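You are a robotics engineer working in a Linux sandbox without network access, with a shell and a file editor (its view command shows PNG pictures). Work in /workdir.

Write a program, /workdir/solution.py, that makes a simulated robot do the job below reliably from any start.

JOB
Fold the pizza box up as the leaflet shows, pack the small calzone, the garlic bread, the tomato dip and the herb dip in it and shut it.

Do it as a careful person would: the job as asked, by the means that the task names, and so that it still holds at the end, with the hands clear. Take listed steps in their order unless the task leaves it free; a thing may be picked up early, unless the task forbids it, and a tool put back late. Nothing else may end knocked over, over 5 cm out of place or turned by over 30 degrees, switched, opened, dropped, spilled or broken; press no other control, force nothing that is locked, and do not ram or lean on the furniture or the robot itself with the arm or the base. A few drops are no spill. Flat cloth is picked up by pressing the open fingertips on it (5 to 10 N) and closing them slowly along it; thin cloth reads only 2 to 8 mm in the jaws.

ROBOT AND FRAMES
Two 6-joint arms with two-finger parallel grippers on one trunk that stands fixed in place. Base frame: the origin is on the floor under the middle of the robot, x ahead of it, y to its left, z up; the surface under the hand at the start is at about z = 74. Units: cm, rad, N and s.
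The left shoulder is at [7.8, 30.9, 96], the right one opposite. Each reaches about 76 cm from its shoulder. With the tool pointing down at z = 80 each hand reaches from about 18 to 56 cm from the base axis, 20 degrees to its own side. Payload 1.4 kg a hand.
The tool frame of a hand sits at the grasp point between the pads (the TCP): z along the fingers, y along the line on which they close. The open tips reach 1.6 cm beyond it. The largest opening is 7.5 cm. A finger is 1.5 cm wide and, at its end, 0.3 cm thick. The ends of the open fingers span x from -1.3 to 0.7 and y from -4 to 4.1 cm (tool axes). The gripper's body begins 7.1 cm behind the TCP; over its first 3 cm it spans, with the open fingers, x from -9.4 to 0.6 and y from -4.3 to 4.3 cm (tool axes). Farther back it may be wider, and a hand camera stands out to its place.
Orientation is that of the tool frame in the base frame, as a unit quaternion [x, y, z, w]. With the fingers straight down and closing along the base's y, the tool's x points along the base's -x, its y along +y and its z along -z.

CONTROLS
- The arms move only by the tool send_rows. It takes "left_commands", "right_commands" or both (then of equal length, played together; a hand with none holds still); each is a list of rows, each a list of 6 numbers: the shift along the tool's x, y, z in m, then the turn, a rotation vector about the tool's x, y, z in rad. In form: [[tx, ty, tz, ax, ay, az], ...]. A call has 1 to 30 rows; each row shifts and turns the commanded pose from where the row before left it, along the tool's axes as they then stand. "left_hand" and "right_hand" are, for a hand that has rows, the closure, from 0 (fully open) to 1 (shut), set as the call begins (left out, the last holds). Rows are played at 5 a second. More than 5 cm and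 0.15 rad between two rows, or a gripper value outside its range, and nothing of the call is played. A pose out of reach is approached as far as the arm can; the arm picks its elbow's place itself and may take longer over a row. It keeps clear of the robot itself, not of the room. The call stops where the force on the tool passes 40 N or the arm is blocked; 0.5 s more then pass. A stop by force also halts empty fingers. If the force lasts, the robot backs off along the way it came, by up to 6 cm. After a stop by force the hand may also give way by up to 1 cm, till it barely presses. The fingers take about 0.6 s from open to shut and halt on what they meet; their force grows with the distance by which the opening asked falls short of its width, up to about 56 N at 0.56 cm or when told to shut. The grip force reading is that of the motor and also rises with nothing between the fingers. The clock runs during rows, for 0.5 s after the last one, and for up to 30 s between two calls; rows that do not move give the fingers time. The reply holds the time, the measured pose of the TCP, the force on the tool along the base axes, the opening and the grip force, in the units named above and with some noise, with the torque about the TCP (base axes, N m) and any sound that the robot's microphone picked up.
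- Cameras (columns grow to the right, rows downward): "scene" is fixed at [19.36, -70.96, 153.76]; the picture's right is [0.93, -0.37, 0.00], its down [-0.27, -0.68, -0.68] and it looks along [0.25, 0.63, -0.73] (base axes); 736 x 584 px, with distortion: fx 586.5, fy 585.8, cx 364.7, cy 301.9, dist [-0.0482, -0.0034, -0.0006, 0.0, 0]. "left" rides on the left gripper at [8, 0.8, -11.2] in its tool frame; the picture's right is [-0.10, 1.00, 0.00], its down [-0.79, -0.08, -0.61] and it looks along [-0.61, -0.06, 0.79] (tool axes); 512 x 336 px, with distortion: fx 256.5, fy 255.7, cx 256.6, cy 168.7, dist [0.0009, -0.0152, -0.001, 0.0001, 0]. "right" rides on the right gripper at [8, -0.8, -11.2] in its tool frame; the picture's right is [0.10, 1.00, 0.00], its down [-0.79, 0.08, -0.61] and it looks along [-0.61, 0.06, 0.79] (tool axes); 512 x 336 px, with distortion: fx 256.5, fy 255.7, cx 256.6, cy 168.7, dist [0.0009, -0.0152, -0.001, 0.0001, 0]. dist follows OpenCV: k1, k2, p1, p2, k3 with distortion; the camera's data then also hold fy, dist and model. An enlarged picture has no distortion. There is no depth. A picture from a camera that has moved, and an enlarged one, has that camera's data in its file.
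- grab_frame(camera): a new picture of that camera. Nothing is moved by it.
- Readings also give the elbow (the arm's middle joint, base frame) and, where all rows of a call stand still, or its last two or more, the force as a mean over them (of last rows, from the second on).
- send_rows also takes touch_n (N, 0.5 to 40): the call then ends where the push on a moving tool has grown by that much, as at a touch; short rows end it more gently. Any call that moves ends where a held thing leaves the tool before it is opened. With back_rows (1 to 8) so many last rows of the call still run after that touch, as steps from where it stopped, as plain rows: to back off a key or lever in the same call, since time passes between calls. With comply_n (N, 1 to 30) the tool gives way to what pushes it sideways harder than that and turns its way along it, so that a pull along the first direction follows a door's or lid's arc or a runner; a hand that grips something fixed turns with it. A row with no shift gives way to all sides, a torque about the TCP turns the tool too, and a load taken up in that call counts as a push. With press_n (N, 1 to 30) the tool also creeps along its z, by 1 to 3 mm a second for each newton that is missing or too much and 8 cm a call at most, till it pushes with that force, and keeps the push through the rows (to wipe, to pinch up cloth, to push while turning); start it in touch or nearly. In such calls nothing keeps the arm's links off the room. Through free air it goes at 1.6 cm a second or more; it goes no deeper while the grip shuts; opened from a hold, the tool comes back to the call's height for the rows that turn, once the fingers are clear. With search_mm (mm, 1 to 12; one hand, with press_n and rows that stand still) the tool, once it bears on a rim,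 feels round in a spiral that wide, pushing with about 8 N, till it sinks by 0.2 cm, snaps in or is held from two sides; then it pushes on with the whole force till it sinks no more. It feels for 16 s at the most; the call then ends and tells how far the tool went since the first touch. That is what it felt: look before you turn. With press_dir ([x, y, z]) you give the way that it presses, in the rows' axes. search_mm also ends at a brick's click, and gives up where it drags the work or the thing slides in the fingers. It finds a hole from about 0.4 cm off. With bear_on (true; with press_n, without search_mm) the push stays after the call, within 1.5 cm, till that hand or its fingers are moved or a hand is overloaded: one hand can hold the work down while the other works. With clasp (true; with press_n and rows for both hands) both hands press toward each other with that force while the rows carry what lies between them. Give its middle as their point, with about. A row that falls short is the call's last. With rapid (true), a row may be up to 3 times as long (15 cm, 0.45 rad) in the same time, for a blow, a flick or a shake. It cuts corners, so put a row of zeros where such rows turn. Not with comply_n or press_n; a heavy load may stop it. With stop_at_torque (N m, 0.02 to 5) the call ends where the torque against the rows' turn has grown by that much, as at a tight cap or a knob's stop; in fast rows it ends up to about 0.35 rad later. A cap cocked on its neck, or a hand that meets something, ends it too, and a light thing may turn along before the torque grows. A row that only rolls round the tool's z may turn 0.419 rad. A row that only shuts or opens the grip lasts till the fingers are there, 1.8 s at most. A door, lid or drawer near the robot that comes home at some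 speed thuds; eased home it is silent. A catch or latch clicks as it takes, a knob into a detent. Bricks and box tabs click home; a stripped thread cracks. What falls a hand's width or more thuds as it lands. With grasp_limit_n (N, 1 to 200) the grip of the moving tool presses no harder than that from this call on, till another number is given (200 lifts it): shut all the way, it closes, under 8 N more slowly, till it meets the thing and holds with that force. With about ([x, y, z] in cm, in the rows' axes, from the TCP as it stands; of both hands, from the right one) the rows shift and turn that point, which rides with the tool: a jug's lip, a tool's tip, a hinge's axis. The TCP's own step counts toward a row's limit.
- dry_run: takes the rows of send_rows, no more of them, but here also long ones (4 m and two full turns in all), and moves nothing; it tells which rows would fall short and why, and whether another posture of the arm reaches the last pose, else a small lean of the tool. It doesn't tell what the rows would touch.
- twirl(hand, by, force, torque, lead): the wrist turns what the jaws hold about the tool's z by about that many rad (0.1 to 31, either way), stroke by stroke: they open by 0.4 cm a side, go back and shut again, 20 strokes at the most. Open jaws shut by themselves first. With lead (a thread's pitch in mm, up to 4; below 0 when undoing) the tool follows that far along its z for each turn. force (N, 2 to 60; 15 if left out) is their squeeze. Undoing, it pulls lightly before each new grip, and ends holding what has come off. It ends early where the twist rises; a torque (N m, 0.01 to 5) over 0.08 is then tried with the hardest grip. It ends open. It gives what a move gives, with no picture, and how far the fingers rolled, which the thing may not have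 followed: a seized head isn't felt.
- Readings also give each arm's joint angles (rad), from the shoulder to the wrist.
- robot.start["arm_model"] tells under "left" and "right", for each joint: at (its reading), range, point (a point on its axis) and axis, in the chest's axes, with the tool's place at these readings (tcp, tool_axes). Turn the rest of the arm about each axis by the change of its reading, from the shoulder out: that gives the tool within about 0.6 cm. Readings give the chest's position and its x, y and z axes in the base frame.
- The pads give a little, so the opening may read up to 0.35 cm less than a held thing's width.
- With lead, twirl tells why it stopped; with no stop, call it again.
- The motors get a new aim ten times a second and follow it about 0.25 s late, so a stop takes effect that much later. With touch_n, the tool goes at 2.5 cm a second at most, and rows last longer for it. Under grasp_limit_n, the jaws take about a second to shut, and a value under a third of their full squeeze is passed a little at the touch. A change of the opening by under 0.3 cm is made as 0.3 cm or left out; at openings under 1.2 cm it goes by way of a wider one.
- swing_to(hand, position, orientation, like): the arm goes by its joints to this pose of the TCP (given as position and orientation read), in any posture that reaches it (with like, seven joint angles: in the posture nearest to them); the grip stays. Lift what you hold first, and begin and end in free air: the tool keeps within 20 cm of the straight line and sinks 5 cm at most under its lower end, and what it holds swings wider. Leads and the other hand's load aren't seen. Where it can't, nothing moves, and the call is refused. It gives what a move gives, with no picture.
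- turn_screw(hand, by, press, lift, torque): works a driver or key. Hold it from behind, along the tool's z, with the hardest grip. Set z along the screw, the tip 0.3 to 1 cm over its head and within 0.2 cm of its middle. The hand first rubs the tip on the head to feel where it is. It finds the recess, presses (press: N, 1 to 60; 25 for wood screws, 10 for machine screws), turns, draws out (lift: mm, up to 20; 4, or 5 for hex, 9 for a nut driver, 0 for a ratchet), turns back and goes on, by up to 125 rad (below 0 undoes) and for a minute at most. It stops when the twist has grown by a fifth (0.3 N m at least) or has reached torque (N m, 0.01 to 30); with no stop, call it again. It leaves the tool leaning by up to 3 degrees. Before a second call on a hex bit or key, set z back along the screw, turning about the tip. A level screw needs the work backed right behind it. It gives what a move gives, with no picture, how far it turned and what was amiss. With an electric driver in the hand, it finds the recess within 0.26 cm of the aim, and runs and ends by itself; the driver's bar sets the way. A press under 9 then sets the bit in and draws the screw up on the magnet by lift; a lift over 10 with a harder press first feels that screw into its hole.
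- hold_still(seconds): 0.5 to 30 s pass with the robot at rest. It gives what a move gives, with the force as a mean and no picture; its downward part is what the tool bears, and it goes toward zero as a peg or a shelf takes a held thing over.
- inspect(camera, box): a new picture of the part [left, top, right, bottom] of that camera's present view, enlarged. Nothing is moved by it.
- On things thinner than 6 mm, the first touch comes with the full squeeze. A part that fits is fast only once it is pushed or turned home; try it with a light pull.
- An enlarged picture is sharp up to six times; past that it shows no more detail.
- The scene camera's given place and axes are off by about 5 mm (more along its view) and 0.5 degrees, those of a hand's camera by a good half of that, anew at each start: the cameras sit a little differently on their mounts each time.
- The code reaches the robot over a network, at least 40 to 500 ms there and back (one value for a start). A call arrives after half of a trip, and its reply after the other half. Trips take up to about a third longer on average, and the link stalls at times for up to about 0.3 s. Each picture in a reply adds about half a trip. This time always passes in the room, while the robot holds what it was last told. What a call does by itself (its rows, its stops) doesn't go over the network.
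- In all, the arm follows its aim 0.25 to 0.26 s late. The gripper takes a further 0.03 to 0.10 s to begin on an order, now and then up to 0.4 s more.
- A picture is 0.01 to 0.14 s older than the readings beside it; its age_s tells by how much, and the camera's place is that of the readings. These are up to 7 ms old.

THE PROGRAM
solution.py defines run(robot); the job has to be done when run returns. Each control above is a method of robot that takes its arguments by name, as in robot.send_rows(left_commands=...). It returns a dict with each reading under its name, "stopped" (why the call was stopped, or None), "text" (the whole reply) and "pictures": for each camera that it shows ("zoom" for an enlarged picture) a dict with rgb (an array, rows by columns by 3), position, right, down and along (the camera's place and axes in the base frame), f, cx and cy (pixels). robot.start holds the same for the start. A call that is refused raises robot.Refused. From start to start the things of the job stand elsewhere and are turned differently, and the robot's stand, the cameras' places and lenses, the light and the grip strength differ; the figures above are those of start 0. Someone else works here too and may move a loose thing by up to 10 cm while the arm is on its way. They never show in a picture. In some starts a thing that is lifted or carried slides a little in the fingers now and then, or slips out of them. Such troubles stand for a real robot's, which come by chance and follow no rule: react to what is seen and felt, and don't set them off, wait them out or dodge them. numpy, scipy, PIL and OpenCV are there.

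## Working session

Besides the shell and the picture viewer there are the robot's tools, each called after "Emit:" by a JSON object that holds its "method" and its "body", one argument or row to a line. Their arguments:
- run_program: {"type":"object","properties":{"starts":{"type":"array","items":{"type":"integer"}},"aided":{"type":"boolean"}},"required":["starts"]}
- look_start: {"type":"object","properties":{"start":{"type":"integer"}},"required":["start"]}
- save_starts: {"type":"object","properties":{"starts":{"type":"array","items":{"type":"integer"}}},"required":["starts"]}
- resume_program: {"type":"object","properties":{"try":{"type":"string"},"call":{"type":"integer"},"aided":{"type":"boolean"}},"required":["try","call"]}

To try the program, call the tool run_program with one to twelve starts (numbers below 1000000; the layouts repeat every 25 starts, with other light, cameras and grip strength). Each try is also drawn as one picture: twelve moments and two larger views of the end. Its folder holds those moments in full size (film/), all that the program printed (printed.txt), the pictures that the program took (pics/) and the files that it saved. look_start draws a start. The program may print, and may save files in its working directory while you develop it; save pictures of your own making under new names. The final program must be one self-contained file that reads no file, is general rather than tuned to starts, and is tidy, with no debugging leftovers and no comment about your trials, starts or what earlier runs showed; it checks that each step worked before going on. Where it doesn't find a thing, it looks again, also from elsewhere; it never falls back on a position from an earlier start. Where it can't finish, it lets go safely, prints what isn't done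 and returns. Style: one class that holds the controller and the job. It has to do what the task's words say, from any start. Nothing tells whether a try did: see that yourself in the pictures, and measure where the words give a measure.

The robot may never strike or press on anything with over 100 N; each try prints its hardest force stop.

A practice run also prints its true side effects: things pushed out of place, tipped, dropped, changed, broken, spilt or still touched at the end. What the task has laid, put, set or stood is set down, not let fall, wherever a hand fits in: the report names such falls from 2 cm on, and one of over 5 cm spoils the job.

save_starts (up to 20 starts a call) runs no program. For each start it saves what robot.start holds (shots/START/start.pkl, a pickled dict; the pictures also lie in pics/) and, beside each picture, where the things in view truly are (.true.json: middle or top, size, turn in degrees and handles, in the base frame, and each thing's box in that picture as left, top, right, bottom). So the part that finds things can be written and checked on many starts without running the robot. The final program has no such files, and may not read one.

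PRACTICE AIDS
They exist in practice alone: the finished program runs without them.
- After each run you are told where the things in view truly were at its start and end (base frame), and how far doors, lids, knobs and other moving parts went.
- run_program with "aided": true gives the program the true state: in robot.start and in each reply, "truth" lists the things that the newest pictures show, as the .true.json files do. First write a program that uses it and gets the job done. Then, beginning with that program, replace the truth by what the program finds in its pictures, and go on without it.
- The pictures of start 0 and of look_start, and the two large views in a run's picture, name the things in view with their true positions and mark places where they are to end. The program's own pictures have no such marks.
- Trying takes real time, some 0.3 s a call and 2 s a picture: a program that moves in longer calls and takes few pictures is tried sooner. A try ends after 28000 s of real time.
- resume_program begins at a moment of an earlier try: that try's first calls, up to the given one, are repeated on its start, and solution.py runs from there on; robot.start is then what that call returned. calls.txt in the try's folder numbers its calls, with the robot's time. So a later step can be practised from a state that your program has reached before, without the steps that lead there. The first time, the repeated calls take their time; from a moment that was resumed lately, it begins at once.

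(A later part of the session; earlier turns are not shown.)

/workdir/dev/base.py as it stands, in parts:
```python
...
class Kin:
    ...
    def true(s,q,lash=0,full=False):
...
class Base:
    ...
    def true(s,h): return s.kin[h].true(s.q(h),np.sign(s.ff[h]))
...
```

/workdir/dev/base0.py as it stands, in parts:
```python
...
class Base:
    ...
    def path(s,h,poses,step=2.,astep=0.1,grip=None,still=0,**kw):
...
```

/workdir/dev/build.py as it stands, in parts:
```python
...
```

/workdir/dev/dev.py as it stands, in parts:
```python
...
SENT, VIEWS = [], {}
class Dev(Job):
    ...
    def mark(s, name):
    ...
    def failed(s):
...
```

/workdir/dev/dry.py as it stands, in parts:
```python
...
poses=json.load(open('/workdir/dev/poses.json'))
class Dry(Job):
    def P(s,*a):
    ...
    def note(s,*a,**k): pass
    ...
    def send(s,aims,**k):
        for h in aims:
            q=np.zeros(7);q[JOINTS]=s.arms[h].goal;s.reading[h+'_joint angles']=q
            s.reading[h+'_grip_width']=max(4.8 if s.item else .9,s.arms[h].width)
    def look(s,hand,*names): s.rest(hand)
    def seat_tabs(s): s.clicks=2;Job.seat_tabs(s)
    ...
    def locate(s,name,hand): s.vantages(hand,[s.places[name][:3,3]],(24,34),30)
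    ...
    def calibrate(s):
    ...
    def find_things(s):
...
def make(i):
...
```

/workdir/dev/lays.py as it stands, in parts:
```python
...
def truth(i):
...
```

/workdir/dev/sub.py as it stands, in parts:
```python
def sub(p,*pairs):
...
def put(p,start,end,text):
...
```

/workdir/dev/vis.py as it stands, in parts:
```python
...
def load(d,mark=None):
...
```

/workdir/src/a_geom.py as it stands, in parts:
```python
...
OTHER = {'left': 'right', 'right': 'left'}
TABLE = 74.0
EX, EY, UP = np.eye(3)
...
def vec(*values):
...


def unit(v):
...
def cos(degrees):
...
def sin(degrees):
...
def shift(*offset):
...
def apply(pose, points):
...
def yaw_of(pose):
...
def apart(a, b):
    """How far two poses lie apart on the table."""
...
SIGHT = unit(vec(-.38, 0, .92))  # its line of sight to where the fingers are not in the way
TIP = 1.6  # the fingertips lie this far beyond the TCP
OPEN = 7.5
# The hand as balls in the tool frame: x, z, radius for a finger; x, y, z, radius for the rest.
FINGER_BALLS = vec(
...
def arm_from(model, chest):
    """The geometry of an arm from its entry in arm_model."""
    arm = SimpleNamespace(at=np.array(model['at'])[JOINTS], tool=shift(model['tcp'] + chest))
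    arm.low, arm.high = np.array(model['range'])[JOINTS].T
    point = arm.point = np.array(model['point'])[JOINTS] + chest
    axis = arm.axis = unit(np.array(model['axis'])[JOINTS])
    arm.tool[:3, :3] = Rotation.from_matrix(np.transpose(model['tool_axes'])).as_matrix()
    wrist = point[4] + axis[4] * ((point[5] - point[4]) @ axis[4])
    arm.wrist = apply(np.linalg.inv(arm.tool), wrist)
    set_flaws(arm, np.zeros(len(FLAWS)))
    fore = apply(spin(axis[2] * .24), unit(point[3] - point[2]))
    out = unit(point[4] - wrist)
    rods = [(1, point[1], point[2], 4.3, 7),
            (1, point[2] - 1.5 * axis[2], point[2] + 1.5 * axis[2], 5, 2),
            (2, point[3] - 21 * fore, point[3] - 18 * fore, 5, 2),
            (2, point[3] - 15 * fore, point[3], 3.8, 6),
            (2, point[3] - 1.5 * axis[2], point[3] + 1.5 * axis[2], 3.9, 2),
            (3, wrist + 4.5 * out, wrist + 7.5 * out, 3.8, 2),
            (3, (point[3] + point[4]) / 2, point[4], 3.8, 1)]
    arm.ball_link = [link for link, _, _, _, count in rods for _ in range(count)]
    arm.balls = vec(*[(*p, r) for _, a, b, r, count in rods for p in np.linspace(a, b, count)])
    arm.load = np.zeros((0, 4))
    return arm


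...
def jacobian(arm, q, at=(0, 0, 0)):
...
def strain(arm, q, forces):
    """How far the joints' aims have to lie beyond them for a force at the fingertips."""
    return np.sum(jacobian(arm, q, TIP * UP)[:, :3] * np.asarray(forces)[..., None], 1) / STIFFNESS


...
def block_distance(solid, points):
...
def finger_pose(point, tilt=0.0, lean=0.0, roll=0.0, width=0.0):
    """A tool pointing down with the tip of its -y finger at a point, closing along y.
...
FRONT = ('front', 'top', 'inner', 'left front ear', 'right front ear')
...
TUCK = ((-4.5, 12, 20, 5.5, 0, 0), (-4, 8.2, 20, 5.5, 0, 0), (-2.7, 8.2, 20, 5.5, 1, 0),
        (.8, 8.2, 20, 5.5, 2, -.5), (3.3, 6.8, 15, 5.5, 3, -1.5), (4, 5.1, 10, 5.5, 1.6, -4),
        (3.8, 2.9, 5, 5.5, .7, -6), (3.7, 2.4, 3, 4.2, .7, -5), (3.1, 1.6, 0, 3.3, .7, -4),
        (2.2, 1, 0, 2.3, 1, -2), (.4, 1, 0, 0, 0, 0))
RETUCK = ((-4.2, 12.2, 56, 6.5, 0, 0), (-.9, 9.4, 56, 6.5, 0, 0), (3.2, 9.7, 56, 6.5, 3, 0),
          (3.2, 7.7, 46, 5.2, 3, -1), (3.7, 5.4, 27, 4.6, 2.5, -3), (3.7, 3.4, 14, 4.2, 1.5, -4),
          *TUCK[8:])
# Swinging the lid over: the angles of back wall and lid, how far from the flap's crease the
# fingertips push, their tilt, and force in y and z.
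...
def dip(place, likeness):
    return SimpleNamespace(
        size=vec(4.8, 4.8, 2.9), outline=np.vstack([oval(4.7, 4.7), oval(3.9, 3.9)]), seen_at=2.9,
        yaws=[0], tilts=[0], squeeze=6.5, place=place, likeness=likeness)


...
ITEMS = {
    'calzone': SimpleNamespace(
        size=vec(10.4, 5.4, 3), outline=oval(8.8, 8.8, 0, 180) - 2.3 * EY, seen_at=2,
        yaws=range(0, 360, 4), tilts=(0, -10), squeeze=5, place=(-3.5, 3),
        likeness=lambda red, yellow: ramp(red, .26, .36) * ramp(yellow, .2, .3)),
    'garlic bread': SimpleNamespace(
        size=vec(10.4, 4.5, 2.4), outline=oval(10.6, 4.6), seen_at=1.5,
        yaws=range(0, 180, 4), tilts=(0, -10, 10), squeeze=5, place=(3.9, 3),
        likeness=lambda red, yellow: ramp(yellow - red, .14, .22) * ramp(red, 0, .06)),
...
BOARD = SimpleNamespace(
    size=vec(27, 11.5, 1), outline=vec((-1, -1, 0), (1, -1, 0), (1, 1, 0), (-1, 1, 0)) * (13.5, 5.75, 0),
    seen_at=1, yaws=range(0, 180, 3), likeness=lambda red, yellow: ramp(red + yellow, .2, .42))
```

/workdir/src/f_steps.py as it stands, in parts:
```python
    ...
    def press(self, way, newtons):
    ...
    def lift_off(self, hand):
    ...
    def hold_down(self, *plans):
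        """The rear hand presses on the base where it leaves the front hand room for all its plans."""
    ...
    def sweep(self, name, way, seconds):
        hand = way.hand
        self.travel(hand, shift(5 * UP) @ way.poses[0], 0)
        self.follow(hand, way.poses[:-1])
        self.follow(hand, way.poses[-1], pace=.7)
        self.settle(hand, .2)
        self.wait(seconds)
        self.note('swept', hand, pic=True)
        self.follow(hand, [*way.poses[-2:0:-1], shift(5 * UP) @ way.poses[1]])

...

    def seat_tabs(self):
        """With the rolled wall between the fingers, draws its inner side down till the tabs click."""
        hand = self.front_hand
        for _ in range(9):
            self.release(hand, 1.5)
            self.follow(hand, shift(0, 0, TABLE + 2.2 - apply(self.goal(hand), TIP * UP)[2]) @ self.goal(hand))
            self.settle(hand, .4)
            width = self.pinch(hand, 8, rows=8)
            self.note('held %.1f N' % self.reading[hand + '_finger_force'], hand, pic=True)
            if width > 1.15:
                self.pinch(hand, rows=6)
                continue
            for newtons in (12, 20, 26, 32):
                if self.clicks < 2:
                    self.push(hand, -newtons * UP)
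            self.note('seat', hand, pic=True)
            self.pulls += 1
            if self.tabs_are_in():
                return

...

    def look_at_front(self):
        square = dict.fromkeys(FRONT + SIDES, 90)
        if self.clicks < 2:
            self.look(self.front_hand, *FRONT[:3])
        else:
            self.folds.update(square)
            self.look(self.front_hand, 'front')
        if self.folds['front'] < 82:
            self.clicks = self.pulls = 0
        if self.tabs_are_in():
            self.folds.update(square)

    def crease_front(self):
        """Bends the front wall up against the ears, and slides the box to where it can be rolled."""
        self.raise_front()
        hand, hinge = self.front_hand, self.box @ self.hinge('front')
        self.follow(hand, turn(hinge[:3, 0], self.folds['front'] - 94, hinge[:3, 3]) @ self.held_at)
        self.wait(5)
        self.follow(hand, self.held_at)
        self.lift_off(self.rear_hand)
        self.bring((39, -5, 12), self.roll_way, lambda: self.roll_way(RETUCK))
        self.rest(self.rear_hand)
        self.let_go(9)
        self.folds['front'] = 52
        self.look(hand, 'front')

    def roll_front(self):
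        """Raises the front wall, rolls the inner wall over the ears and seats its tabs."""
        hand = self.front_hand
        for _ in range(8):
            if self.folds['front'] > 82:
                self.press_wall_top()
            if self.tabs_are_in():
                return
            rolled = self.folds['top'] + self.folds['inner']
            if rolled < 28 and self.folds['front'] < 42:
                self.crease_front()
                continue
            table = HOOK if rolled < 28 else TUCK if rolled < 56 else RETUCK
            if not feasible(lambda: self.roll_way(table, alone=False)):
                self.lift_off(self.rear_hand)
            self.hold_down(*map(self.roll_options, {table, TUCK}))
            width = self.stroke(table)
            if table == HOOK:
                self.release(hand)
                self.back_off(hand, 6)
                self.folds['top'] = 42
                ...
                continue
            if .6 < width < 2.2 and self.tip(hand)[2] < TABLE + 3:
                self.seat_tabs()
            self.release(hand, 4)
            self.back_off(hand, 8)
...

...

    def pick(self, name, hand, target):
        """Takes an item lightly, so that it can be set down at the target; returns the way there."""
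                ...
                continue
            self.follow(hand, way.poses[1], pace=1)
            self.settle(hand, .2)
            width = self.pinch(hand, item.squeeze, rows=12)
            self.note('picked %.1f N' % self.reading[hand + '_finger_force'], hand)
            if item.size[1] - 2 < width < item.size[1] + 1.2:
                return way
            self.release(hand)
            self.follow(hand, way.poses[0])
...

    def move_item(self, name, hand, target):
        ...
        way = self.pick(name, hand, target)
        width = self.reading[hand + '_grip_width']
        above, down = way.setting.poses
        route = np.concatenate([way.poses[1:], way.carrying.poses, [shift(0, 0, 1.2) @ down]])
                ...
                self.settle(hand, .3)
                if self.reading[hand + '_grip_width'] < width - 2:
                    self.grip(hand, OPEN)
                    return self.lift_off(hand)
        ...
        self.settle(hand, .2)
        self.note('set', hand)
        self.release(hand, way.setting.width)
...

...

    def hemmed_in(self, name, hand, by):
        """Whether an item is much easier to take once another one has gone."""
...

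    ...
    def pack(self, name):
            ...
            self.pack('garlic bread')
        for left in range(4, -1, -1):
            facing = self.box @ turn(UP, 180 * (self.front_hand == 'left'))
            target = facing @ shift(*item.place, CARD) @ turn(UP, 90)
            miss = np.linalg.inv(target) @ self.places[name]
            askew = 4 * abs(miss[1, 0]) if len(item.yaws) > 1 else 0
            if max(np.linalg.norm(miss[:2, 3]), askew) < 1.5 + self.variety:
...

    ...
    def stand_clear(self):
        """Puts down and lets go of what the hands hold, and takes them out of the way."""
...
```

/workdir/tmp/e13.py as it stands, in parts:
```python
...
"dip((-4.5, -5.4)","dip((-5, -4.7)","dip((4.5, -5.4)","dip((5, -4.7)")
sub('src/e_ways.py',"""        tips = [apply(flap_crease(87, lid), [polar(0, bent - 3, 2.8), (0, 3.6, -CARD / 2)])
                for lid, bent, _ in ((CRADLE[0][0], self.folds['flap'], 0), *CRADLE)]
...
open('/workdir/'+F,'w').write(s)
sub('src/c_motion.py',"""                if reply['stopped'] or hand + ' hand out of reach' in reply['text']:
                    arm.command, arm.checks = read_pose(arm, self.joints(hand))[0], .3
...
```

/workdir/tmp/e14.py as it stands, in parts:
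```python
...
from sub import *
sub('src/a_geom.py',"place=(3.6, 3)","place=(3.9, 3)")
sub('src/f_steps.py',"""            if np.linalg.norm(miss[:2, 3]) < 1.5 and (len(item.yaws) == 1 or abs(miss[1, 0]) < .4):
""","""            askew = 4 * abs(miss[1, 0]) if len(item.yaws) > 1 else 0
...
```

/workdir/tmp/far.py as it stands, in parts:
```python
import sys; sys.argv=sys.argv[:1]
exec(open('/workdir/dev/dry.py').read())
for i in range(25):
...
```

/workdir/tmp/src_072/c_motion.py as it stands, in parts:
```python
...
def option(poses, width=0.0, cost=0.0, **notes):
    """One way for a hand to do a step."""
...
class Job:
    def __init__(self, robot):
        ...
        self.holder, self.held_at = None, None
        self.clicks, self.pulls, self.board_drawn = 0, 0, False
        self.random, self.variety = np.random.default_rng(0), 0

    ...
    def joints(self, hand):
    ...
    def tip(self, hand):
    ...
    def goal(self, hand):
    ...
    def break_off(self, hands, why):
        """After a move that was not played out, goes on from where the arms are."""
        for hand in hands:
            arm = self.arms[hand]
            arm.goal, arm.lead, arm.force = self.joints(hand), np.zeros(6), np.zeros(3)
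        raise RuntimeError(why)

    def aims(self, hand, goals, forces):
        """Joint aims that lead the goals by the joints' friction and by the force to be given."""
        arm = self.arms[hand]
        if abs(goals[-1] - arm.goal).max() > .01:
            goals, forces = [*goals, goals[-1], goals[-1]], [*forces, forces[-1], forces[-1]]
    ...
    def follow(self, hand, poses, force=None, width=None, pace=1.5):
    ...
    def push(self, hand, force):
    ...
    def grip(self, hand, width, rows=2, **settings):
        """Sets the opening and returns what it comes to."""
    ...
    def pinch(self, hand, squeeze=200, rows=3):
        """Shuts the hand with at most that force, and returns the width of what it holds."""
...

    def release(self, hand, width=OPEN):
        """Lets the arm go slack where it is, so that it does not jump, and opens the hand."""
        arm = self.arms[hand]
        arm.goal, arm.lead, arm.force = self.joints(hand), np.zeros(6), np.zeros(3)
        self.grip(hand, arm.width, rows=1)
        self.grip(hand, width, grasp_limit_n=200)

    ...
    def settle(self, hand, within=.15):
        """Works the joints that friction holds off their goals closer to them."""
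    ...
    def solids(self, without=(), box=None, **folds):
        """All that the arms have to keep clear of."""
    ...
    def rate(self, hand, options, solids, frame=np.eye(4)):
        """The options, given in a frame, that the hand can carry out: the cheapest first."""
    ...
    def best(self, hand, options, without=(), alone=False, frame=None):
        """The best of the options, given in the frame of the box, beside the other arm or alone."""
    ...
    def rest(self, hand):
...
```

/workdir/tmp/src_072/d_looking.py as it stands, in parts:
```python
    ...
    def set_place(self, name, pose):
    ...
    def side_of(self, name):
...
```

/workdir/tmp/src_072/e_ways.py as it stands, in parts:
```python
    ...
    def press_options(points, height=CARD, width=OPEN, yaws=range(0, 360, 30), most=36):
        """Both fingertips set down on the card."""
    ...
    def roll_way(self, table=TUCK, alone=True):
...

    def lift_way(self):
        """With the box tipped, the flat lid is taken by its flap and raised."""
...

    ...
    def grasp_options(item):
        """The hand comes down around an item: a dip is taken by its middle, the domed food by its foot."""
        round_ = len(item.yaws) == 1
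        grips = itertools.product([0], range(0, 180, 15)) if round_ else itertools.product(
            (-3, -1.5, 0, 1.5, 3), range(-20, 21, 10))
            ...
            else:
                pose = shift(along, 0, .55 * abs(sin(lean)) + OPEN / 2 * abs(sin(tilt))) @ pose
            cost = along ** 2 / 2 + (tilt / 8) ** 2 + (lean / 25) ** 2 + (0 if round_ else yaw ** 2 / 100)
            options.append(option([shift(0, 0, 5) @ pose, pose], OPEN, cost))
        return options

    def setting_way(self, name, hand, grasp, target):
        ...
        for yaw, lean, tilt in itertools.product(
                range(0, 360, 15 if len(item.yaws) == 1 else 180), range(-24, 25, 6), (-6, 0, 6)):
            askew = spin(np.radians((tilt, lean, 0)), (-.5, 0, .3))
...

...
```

```bash
cd /workdir
cat > tmp/e1.py <<'E'
import sys; sys.path.insert(0,'/workdir/dev')
from sub import *
sub('src/a_geom.py',
"""TIP = 1.6  # the fingertips lie this far beyond the TCP
""","""TIP = 1.6  # the fingertips lie this far beyond the TCP
RAIL = vec(-8.3, 0, -8.2)  # the bar on which the fingers slide
""",
"""    arm.load = np.zeros((0, 4))
""","""    arm.load, arm.contact = np.zeros((0, 4)), TIP * UP
""",
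'''for a force at the fingertips."""
    return np.sum(jacobian(arm, q, TIP * UP)''','''for a force at the hand's contact."""
    return np.sum(jacobian(arm, q, arm.contact)''',
"squeeze=6.5","squeeze=5.5","seen_at=2,\n","seen_at=1.3,\n")
put('src/a_geom.py','RETUCK = (','# Swinging the lid',
'''RETUCK = ((-3.6, 11.6, 56, 7.5, 0, 0), (-.3, 8.8, 56, 7.5, 0, 0), (2.1, 8.5, 56, 7.5, 2, -2),
          (3.9, 9, 56, 7.5, 3, -2.5), (4.1, 6.5, 42, 6, 3, -3), (3.95, 4.7, 27, 4.8, 2.5, -4),
          (3.8, 3.3, 12, 4.2, 1.5, -5), *TUCK[7:])
''')
sub('src/c_motion.py',
'''    def release(self, hand, width=OPEN):
        """Lets the arm go slack where it is, so that it does not jump, and opens the hand."""
        arm = self.arms[hand]
        arm.goal, arm.lead, arm.force = self.joints(hand), np.zeros(6), np.zeros(3)
        self.grip(hand, arm.width, rows=1)
''','''    def release(self, hand, width=OPEN):
        """Lets the arm go slack where it is, so that it does not jump, and opens the hand."""
        self.slacken(hand)
        self.grip(hand, self.arms[hand].width, rows=1)
''',
'''        for hand in hands:
            arm = self.arms[hand]
            arm.goal, arm.lead, arm.force = self.joints(hand), np.zeros(6), np.zeros(3)
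        raise RuntimeError(why)
''','''        for hand in hands:
            self.slacken(hand)
        raise RuntimeError(why)

    def slacken(self, hand):
        arm = self.arms[hand]
        arm.goal, arm.contact = self.joints(hand), TIP * UP
        arm.lead, arm.force = np.zeros(6), np.zeros(3)
''')
sub('src/e_ways.py',
'''    def lift_way(self):''','''    def seat_options(self):
        """With the rolled wall between the fingers, the hand leans till its rail lies on that wall."""
        hinge = self.hinge('front')
        return [option([hinge @ finger_pose(vec(-along * cos(roll), .85, z), 0, 27 * cos(roll), roll, -1)
                        for z in (2.3, 1.3)], 1.0)
                for along, roll in itertools.product((4.5, 6, 7.5), (0, 180))]

    def seat_way(self):
        return self.best(self.front_hand, self.seat_options(), FRONT, alone=True)

    def lift_way(self):''',
'''                pose = shift(along, 0, .55 * abs(sin(lean)) + OPEN / 2 * abs(sin(tilt))) @ pose
            cost = along ** 2 / 2 + (tilt / 8) ** 2 + (lean / 25) ** 2 + (0 if round_ else yaw ** 2 / 100)
''','''                lower_corner = np.clip(2.5 * pose[2, 0], -.5, .5)
                pose = shift(along, 0, 3 * abs(sin(tilt))) @ pose @ shift(lower_corner, 0, 0)
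            cost = (along / 1.5) ** 4 + (tilt / 8) ** 2 + (lean / 25) ** 2 + (0 if round_ else yaw / 10) ** 4
''')
put('src/f_steps.py','    def seat_tabs(self):','    def look_at_front',
'''    def close_roll(self):
        """Squeezes the rolled wall till its tabs stand over their slots."""
        hand = self.front_hand
        for _ in range(4):
            if self.reading[hand + '_grip_width'] < 1.1:
                return
            self.release(hand, 1.5)
            self.follow(hand, shift(0, 0, TABLE + 2.2 - self.tip(hand)[2]) @ self.goal(hand))
            self.settle(hand, .4)
            self.pinch(hand, rows=6)
            self.note('closed', hand, pic=True)

    def seat_tabs(self):
        """The hand's rail presses on the rolled wall while the fingers lead its tabs into the slots."""
        hand = self.front_hand
        closing = (np.linalg.inv(self.box) @ self.pose(hand))[:3, 1]
        way = self.best(hand, [way for way in self.seat_options() if way.poses[0, :3, 1] @ closing > 0], FRONT)
        self.release(hand, 1.4)
        self.follow(hand, way.poses[0], pace=1)
        self.settle(hand, .3)
        self.note('leant', hand, pic=True)
        self.arms[hand].contact = RAIL
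        for newtons, width in ((12, .95), (20, .85), (26, .75)):
            self.follow(hand, way.poses[1], -newtons * UP, 1.4, pace=.5)
            self.note('rail', hand, pic=True)
            self.grip(hand, width, rows=4)
            self.note('seat %.0f N' % self.reading[hand + '_finger_force'], hand, pic=True)
            self.pushes += 1
            if self.tabs_are_in():
                break
        self.push(hand, 0)

    def tabs_are_in(self):
        """A click between two calls goes unheard, so a wall that stands after three pushes counts too."""
        return self.clicks >= 2 or self.pushes >= 3

''')
sub('src/f_steps.py','self.clicks = self.pulls = 0','self.clicks = self.pushes = 0',
'self.roll_way, lambda: self.roll_way(RETUCK))','self.roll_way, lambda: self.roll_way(RETUCK), self.seat_way)',
'self.hold_down(*map(self.roll_options, {table, TUCK}))','self.hold_down(*map(self.roll_options, {table, TUCK}), self.seat_options())',
'''                self.seat_tabs()
''','''                self.close_roll()
                self.seat_tabs()
''',
'''            self.follow(hand, way.poses[1], pace=1)
            self.settle(hand, .2)
            width = self.pinch(hand, item.squeeze, rows=12)
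            self.note('picked %.1f N' % self.reading[hand + '_finger_force'], hand)
            if item.size[1] - 2 < width < item.size[1] + 1.2:
                return way
''','''            if self.close_on(item, hand, way.poses[1]):
                return way
''',
'''    def pick(self, name, hand, target):''','''    def holds(self, hand):
        return self.reading[hand + '_finger_force'] > 1.2

    def close_on(self, item, hand, grasp):
        """Lowers the hand around an item, for domed food till it touches down, and shuts it gently."""
        size = item.size[1]
        self.follow(hand, shift(0, 0, .9) @ grasp, pace=1)
        self.settle(hand, .25)
        self.follow(hand, grasp, width=size + .9, pace=.4)
        if item.round:
            self.settle(hand, .2)
        else:
            self.push(hand, -4 * UP)
            self.slacken(hand)
        self.grip(hand, size - .85, rows=8, grasp_limit_n=item.squeeze + 1)
        width = self.grip(hand, size - 2, rows=8, grasp_limit_n=item.squeeze)
        self.note('picked %.1f N' % self.reading[hand + '_finger_force'], hand)
        return self.holds(hand) and abs(width - size) < 1.25

    def pick(self, name, hand, target):''',
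'''        width = self.reading[hand + '_grip_width']
        above, down''','''        above, down''',
'''                if self.reading[hand + '_grip_width'] < width - 2:
''','''                if not self.holds(hand):
''',
'''        self.settle(hand, .2)
        self.note('set', hand)''','''        self.note('set', hand)''',
"askew = 4 * abs(miss[1, 0]) if len(item.yaws) > 1 else 0","askew = 0 if item.round else 4 * abs(miss[1, 0])")
sub('src/c_motion.py','self.clicks, self.pulls, self.board_drawn','self.clicks, self.pushes, self.board_drawn')
sub('src/a_geom.py',"yaws=[0], tilts=[0],","round=True, yaws=[0], tilts=[0],","yaws=range(0, 360, 4), tilts","round=False, yaws=range(0, 360, 4), tilts","yaws=range(0, 180, 4), tilts","round=False, yaws=range(0, 180, 4), tilts")
s=open('/workdir/src/e_ways.py').read().replace("        round_ = len(item.yaws) == 1\n","").replace('round_','item.round').replace("15 if len(item.yaws) == 1 else 180","15 if item.round else 180");open('/workdir/src/e_ways.py','w').write(s)
sub('dev/dry.py',"s.arms[h].width)\n","s.arms[h].width);s.reading[h+'_finger_force']=5\n")
E
python3 tmp/e1.py && export OMP_NUM_THREADS=1 && (python3 tmp/far.py > tmp/far.out &  python3 dev/dry.py 12 2 | cut -c1-600; wait; cat tmp/far.out)
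```

```text
12 hold 1.0 40,-12,14:2.2+0.0 44,-12,6:2.4+0.0 40,-12,10:1.7+0.0 42,-8,21:1.7+0.0 42,-8,21:2.4+0.0 hold 1.3 hold 1.3 hold 0.8 40,-12,8:1.4+0.0 hold 1.8 42,-8,20:1.3+0.0 42,-8,20:0.8+0.0 43,-14,15:1.5+0.0 43,-17,19:0.0+0.0 44,-20,17:0.8+0.0 40,-12,9:0.4+0.0 40,-12,5:0.7+0.0 ca[0.0 3.6 6.4]z20 ga[0.4 3.3 4.2]z16 to[0.0 2.6 2.2]z10 he[6.7 2.6 3.9]z11 brace 0.1 [-0.2  0.9  1.7  0.8  0.6 -0.3] 26s
2 to[0.0 0.0 1.3]z5 hold 0.1 39,-9,18:2.0+0.0 44,-12,6:2.4+0.0 39,-9,10:1.4+0.0 39,-6,21:1.2+0.0 40,-6,25:2.8+1.5 hold 1.9 hold 1.9 hold 1.0 34,-5,12:0.6+0.0 hold 1.3 39,-6,20:0.9+0.0 39,-6,20:0.4+0.0 43,-14,15:1.5+0.0 43,-17,19:0.0+0.0 44,-20,17:0.8+0.0 40,-12,13:0.4+0.0 40,-12,5:0.7+0.0 ca[1.2 2.3 4.5]z12 ga[0.0 5.2 6.9]z20 to[0.0 1.4 2.6]z10 he[0.0 2.2 2.2]z10 brace 0.1 [-0.2  0.9  1.7  0.8  0.6 -0.3] 38s
 0 b(49,38,142) c(-6.6,0.1) d=48.2 rel-48  0.1/ 0.1 a-0.3 t  0 l -8
 2 b(55,37,7) c(-6.6,0.1) d=55.7 rel -2  1.2/ 1.2 a-0.5 t  0 l-24 |  0.5/ 0.5 a-0.5 t  0 l-16 |  0.1/ 0.1 a-0.3 t  0 l -8
 4 b(56,46,38) c(-6.6,0.1) d=46.0 rel-159  0.0/ 0.0 a 0.2 t  0 l -4
 5 b(44,52,171) c(-6.6,0.0) d=48.7 rel-39  0.2/ 0.2 a-0.5 t  0 l-12
 6 b(50,43,147) c(-6.6,0.1) d=50.7 rel-49  0.4/ 0.4 a-0.5 t  0 l-16 |  0.0/ 0.0 a-0.2 t  0 l -4
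 7 b(50,45,138) c(-6.6,0.0) d=50.1 rel-61  0.4/ 0.4 a-0.5 t  0 l-16 |  0.0/ 0.0 a-0.0 t  0 l  0
 8 b(53,59,144) c(-6.5,0.1) d=58.4 rel-68  3.7/ 3.7 a-0.4 t 10 l-31 |  2.1/ 2.1 a-0.5 t 10 l-16 |  0.5/ 0.5 a-0.5 t  0 l-16 |  0.0/ 0.0 a 0.0 t  0 l  0
 9 b(64,38,80) c(-6.6,0.0) d=60.5 rel 72 20.6/20.5 a-0.3 t  0 l-44 |  3.1/ 3.1 a-0.5 t  0 l 24 |  1.5/ 1.5 a-0.4 t  0 l-28 |  0.2/ 0.2 a-0.3 t  0 l -8
10 b(57,46,139) c(-6.6,0.0) d=57.1 rel-59  2.8/ 2.7 a-0.4 t  0 l-40 |  1.1/ 1.1 a-0.5 t  0 l-24 |  0.2/ 0.2 a-0.5 t  0 l-12
13 b(44,50,158) c(-6.6,-0.0) d=47.1 rel-50  0.1/ 0.1 a-0.2 t  0 l -4
14 b(52,53,87) c(-6.6,0.1) d=48.2 rel-119  0.1/ 0.1 a 0.3 t  0 l -8
15 b(60,53,156) c(-6.6,0.1) d=63.8 rel-47  6.6/ 5.3 a-0.4 t 10 l-43 |  3.5/ 3.2 a-0.4 t  0 l-40 |  1.8/ 1.6 a-0.4 t  0 l-32 |  0.6/ 0.6 a-0.5 t  0 l-20
16 b(63,48,142) c(-6.6,-0.0) d=64.0 rel-56  7.8/ 6.3 a-0.4 t 10 l-43 |  4.0/ 3.8 a-0.4 t 10 l-35 |  2.1/ 2.1 a-0.4 t  0 l-32 |  0.8/ 0.8 a-0.5 t  0 l-20
19 b(56,41,97) c(-6.6,0.1) d=52.3 rel 85  1.4/ 1.4 a-0.5 t  0 l 12 |  0.1/ 0.1 a-0.2 t  0 l  4
21 b(68,43,11) c(-6.6,0.1) d=70.1 rel -1 99.0/ 9.1 a 1.2 t 10 l-47 | 20.2/ 4.6 a-0.4 t  0 l-44 |  3.8/ 2.7 a-0.4 t  0 l-40 |  1.8/ 1.6 a-0.4 t  0 l-32
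22 b(58,43,62) c(-6.6,0.0) d=49.1 rel-132  0.2/ 0.2 a 0.5 t  0 l-12
24 b(63,45,17) c(-6.6,0.0) d=65.3 rel  3  8.3/ 4.5 a 1.1 t  0 l-40 |  3.2/ 2.4 a-0.4 t  0 l-36 |  1.4/ 1.4 a-0.4 t  0 l-28 |  0.7/ 0.7 a-0.5 t  0 l-20
```

```bash
cd /workdir && python3 - <<'E'
import json,glob
for i in (9,15,21,24):
    seen={}
    for f in glob.glob(f'shots/{i}/pics/*.true.json'):
        d=json.load(open(f)); d=d if isinstance(d,list) else d.get('things',d)
        for t in d:
            if 'pizza' not in t['name']: seen[t['name']]={k:t[k] for k in('centre','size','yaw') if k in t}
    print(i,seen)
E
grep -h -A6 "drawn" runs/07[012]*/log.txt | cut -c1-120 | head -40; ls runs/072_start96
```

```text
9 {'small calzone': {'centre': [64.8, 44.2, 76.5], 'size': [10.4, 5.4, 3.0], 'yaw': -100.0}, 'garlic bread': {'centre': [62.5, 31.2, 76.2], 'size': [10.4, 4.5, 2.4], 'yaw': -100.0}, 'tomato dip': {'centre': [58.7, -36.8, 75.5], 'size': [4.8, 4.7, 2.9], 'yaw': 29.0}, 'herb dip': {'centre': [43.4, -39.8, 75.5], 'size': [4.8, 4.7, 2.9], 'yaw': -109.0}}
15 {'small calzone': {'centre': [66.5, 50.4, 76.5], 'size': [10.4, 5.4, 3.0], 'yaw': 156.0}, 'garlic bread': {'centre': [54.5, 56.0, 76.2], 'size': [10.4, 4.5, 2.4], 'yaw': 156.0}, 'tomato dip': {'centre': [70.2, -27.2, 75.5], 'size': [4.8, 4.7, 2.9], 'yaw': -51.0}, 'herb dip': {'centre': [58.3, -28.5, 75.5], 'size': [4.8, 4.7, 2.9], 'yaw': 173.0}, 'serving board': {'centre': [61.0, 53.0, 74.5], 'size': [11.5, 27.0, 1.0], 'yaw': 66.0}}
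21 {'small calzone': {'centre': [74.6, 44.2, 76.5], 'size': [10.4, 5.4, 3.0], 'yaw': -169.0}, 'garlic bread': {'centre': [61.6, 41.8, 76.2], 'size': [10.4, 4.5, 2.4], 'yaw': -169.0}, 'tomato dip': {'centre': [32.3, -22.7, 75.5], 'size': [4.8, 4.7, 2.9], 'yaw': -67.0}, 'herb dip': {'centre': [45.4, -30.6, 75.5], 'size': [4.8, 4.7, 2.9], 'yaw': 39.0}}
24 {'small calzone': {'centre': [69.2, 46.6, 76.5], 'size': [10.4, 5.4, 3.0], 'yaw': -163.0}, 'garlic bread': {'centre': [56.6, 42.8, 76.2], 'size': [10.4, 4.5, 2.4], 'yaw': -163.0}, 'tomato dip': {'centre': [52.3, -36.5, 75.5], 'size': [4.8, 4.7, 2.9], 'yaw': -138.0}, 'herb dip': {'centre': [27.2, -24.6, 75.5], 'size': [4.8, 4.7, 2.9], 'yaw': 47.0}}
 drawn l [17.6 56.6 0.2] e [-0.1 -0.3 -1. ] F [3 0 4] w0.00
 drawn l [17.6 56.6 0.2] e [-0. -0.2 -1. ] F [2 0 5] w0.00
spot calzone 0.92 [69.66 43.22 144. ] 1.0
carry calzone 8.4 5.5 4.4 [5.21 6.44 10.41 10.26 10.11]
spot calzone 0.85 [69.02 44.02 144. ] 1.0
 picked 6.0 N l [31.9 53.8 2.1] e [0. 0. 0.1] F [-3 -1 2] w4.49
 set l [-3.7 3.2 1.1] e [-0.1 0.2 -0. ] F [0 -1 2] w4.49
look 1268 0.75 [39.8 -11.6 2. ] lfe=97(90)
--
 drawn l [20. 51.5 1.2] e [1.3 0.2 -0.2] F [5 1 5] w0.00
 drawn l [18. 51.4 0.3] e [0.8 0.2 -1. ] F [5 0 3] w0.00
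spot garlic bread 0.81 [60.68 40.18 12. ] 1.0
carry garlic bread 1.2 2.5 3.4 [10.19 10. 9.82 9.64 9.46]
spot garlic bread 0.77 [60.36 40.5 12. ] 1.0
 picked 5.3 N l [26.8 48.9 1.3] e [0.1 -0.1 0. ] F [2 0 0] w3.70
 set l [4. 3. 0.5] e [-0. 0.2 0.1] F [0 0 3] w3.70
look 1150 0.77 [39.7 -11.5 6.4] rfe=97(90)
--
 drawn l [18.7 57.2 1.3] e [1.7 0.3 0.1] F [3 0 4] w0.00
 drawn l [16.8 56.8 1.4] e [1.7 0.3 0.1] F [3 0 5] w0.00
spot calzone 0.91 [67.11 42.87 144. ] 1.0
carry calzone 5.7 5.0 3.5 [5.25 5.08 10.92 14.42 10.08]
spot calzone 0.89 [66.47 43.19 136. ] 1.0
 picked 3.5 N l [28.6 53.9 1.9] e [-0.1 -0.2 -0.1] F [-2 -1 2] w4.77
 set l [-3.7 3.2 1.2] e [-0. 0.1 0.1] F [0 0 2] w4.80
spot calzone 0.94 [35.97 -8.52 88. ] 0.27
--
 drawn l [17.5 48.2 0.1] e [-0.4 -0.3 -1.2] F [5 1 2] w0.00
 drawn l [17.3 48.3 -0.1] e [-0.9 -0.3 -1.4] F [0 0 6] w0.00
spot garlic bread 0.84 [62.84 40.4 8. ] 1.0
carry garlic bread 1.6 2.3 3.8 [10.17 10. 9.84 9.67 9.5 ]
spot garlic bread 0.67 [62.36 40.08 8. ] 1.0
 picked 7.2 N l [27.8 49.4 1.2] e [-0. -0.1 -0. ] F [0 0 1] w3.71
 set l [4. 3.1 0.5] e [0.1 -0.1 0.1] F [0 0 8] w3.71
spot garlic bread 0.82 [44.08 -8.06 96. ] 0.27
calls.txt
film
film.png
log.txt
marks.pkl
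pics
pics.pkl
printed.txt
sent.pkl
solution.py
views.pkl
```

```bash
cd /workdir && cat > tmp/e2.py <<'E'
import sys; sys.path.insert(0,'/workdir/dev')
from sub import *
put('src/f_steps.py','    def hemmed_in(','        for left in range(4, -1, -1):\n            facing',
'''    def grasp_cost(self, name, *gone):
        """How hard an item is to take, once some others have gone."""
        ways = self.rate(self.side_of(name), self.grasp_options(ITEMS[name]),
                         self.solids([name, *gone]), self.places[name])
        return ways[0].cost if ways else 99

    def on_board(self):
        return [name for name in ITEMS if self.places[name][2, 3] > TABLE + BOARD.size[2] / 2]

    def draw_board(self, hand, step, newtons=22, share=.4, widths=(0,)):
        """Slides the board by a step, with the fingertips pressed on it."""
        board, heading = self.places['board'], unit(step)
        ahead, options = (heading @ board[:3, :3])[:2], []
        for point in itertools.product(np.arange(-10, 10.1, 1.25), np.arange(-3.75, 3.8, 1.25)):
            margin = min((BOARD.size[:2] / 2 - abs(point + ahead * slid)).min() for slid in (0, 1))
            place = apply(board, (*point, 1.5))
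            if margin > 1.2 and all(block_distance(self.things[name], place) > 1.2 for name in ITEMS):
                for way in self.press_options([point], BOARD.size[2], 0):
                    way.cost += (ahead @ (point[1], -point[0])) ** 2 / 6 + 4 / margin
                    options.append(way)
        self.rest(OTHER[hand])
        way = self.best(hand, options, ['board'], frame=board)
        self.P('draw %.1f' % way.cost, apply(np.linalg.inv(board) @ way.poses[1], TIP * UP), way.poses[1][:3, 2])
        self.press(way, newtons)
        self.note('pressed', hand)
        self.follow(hand, [shift(step * share) @ self.goal(hand) for share in (.2, 1)],
                    newtons * (share * heading - UP), pace=.3)
        self.note('drawn', hand)
        self.release(hand, 0)
        self.lift_off(hand)

    def bring_in_reach(self, name, hand):
        """Food at the end of the reach is drawn nearer with its board, by no more than 4 cm in all."""
        toward = unit((self.arms[hand].point[0] - self.places[name][:3, 3]) * (1, 1, 0))
        for _ in range(3):
            if self.board_drawn > 2.5 or self.grasp_cost(name, *ITEMS) < 3.5:
                return
            self.locate(name, hand)
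            before = self.places[name]
            self.draw_board(hand, (3.6 - self.board_drawn) * toward)
            self.locate(name, hand)
            self.board_drawn += apart(before, self.places[name])
            for other in {'board', *self.on_board()} - {name}:
                self.set_place(other, shift((self.places[name] - before)[:3, 3]) @ self.places[other])

    def pack(self, name):
        hand, item = self.side_of(name), ITEMS[name]
        if name == 'calzone' and self.grasp_cost(name) > self.grasp_cost(name, 'garlic bread') + 3:
            self.pack('garlic bread')
        if name in self.on_board():
            self.bring_in_reach(name, hand)
''')
E
python3 tmp/e2.py
cat > dev/x12.py <<'E'

def run(robot):
    s = Dev(robot)
    try:
        s.calibrate(); s.find_things(); s.mark('calibrate'); s.mark('find_things')
        h = s.side_of('calzone'); arm = s.arms[h]; sh = arm.point[0]
        toward = unit((sh - s.places['calzone'][:3, 3]) * (1, 1, 0))
        s.locate('calzone', h); c0 = np.array(s.truth['calzone']['centre'])
        s.P('board', s.places['board'][:2, 3], yaw_of(s.places['board']), s.truth.get('serving board'), s.gauge[:2, 3], yaw_of(s.gauge))
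        for newtons, share in ((22, .4), (22, .4), (22, .2), (22, .2), (14, .4), (14, .4), (26, .5), (26, .5)):
            try:
                t = s.truth['calzone']; before = s.places['calzone']
                d = 3.6 if (t['centre'] - c0) @ toward < 1.8 else -3.6
                s.draw_board(h, d * toward, newtons, share); s.locate('calzone', h)
                for other in ('board', 'garlic bread'): s.set_place(other, shift((s.places['calzone'] - before)[:3, 3]) @ s.places[other])
                m = np.subtract(s.truth['calzone']['centre'], t['centre'])
                s.P('RESULT', newtons, share, d, 'moved %.1f side %.1f yaw %.0f seen %.1f' % (m @ toward, m @ np.cross(UP, toward), s.truth['calzone']['yaw'] - t['yaw'], apart(before, s.places['calzone'])))
            except (RuntimeError, robot.Refused) as e:
                s.P('ERR', newtons, share, e); Job.stand_clear(s); s.locate('calzone', h)
    except Exception:
        s.failed(); s.P('CRASH')
    finally:
        for n, o in (('views', VIEWS), ('sent', SENT), ('marks', s.marks), ('pics', s.pics)): pickle.dump(o, open(n + '.pkl', 'wb'))
E
cat > tmp/drw.py <<'E'
import sys; A=sys.argv[1:]; sys.argv=sys.argv[:1]
exec(open('/workdir/dev/dry.py').read())
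Dry.P=lambda s,*a: print(s.i,*a)
for i in map(int,A):
    s=make(i);s.calibrate();s.find_things();h=s.side_of('calzone');t=time.time()
    try: s.draw_board(h,3.6*unit((s.arms[h].point[0]-s.places['calzone'][:3,3])*(1,1,0)))
    except RuntimeError as e: print(i,e)
    print(time.time()-t)
E
export OMP_NUM_THREADS=1; python3 tmp/drw.py 8 9 15 16 21 24
```

```text
8 draw 2.6 [0.   2.5  1.22] [ 0.24  0.33 -0.91]
0.27126479148864746
9 draw 2.4 [-0.   -2.5   1.22] [ 0.4  -0.07 -0.91]
0.23942804336547852
15 draw 3.1 [-0.    2.5   1.32] [ 0.48  0.35 -0.81]
0.35118675231933594
16 draw 3.0 [0.   2.5  1.32] [ 0.36  0.46 -0.81]
0.40026307106018066
21 draw 4.7 [10.    3.75  1.22] [ 0.31  0.27 -0.91]
0.3645315170288086
24 draw 3.9 [10.   -3.75  1.  ] [-0.  0. -1.]
0.4440436363220215
```

```bash
cd /workdir && python3 dev/build.py shut && cat dev/x12.py >> solution.py && python3 -c "import ast;ast.parse(open('solution.py').read())"
```

```text
(no output)
```

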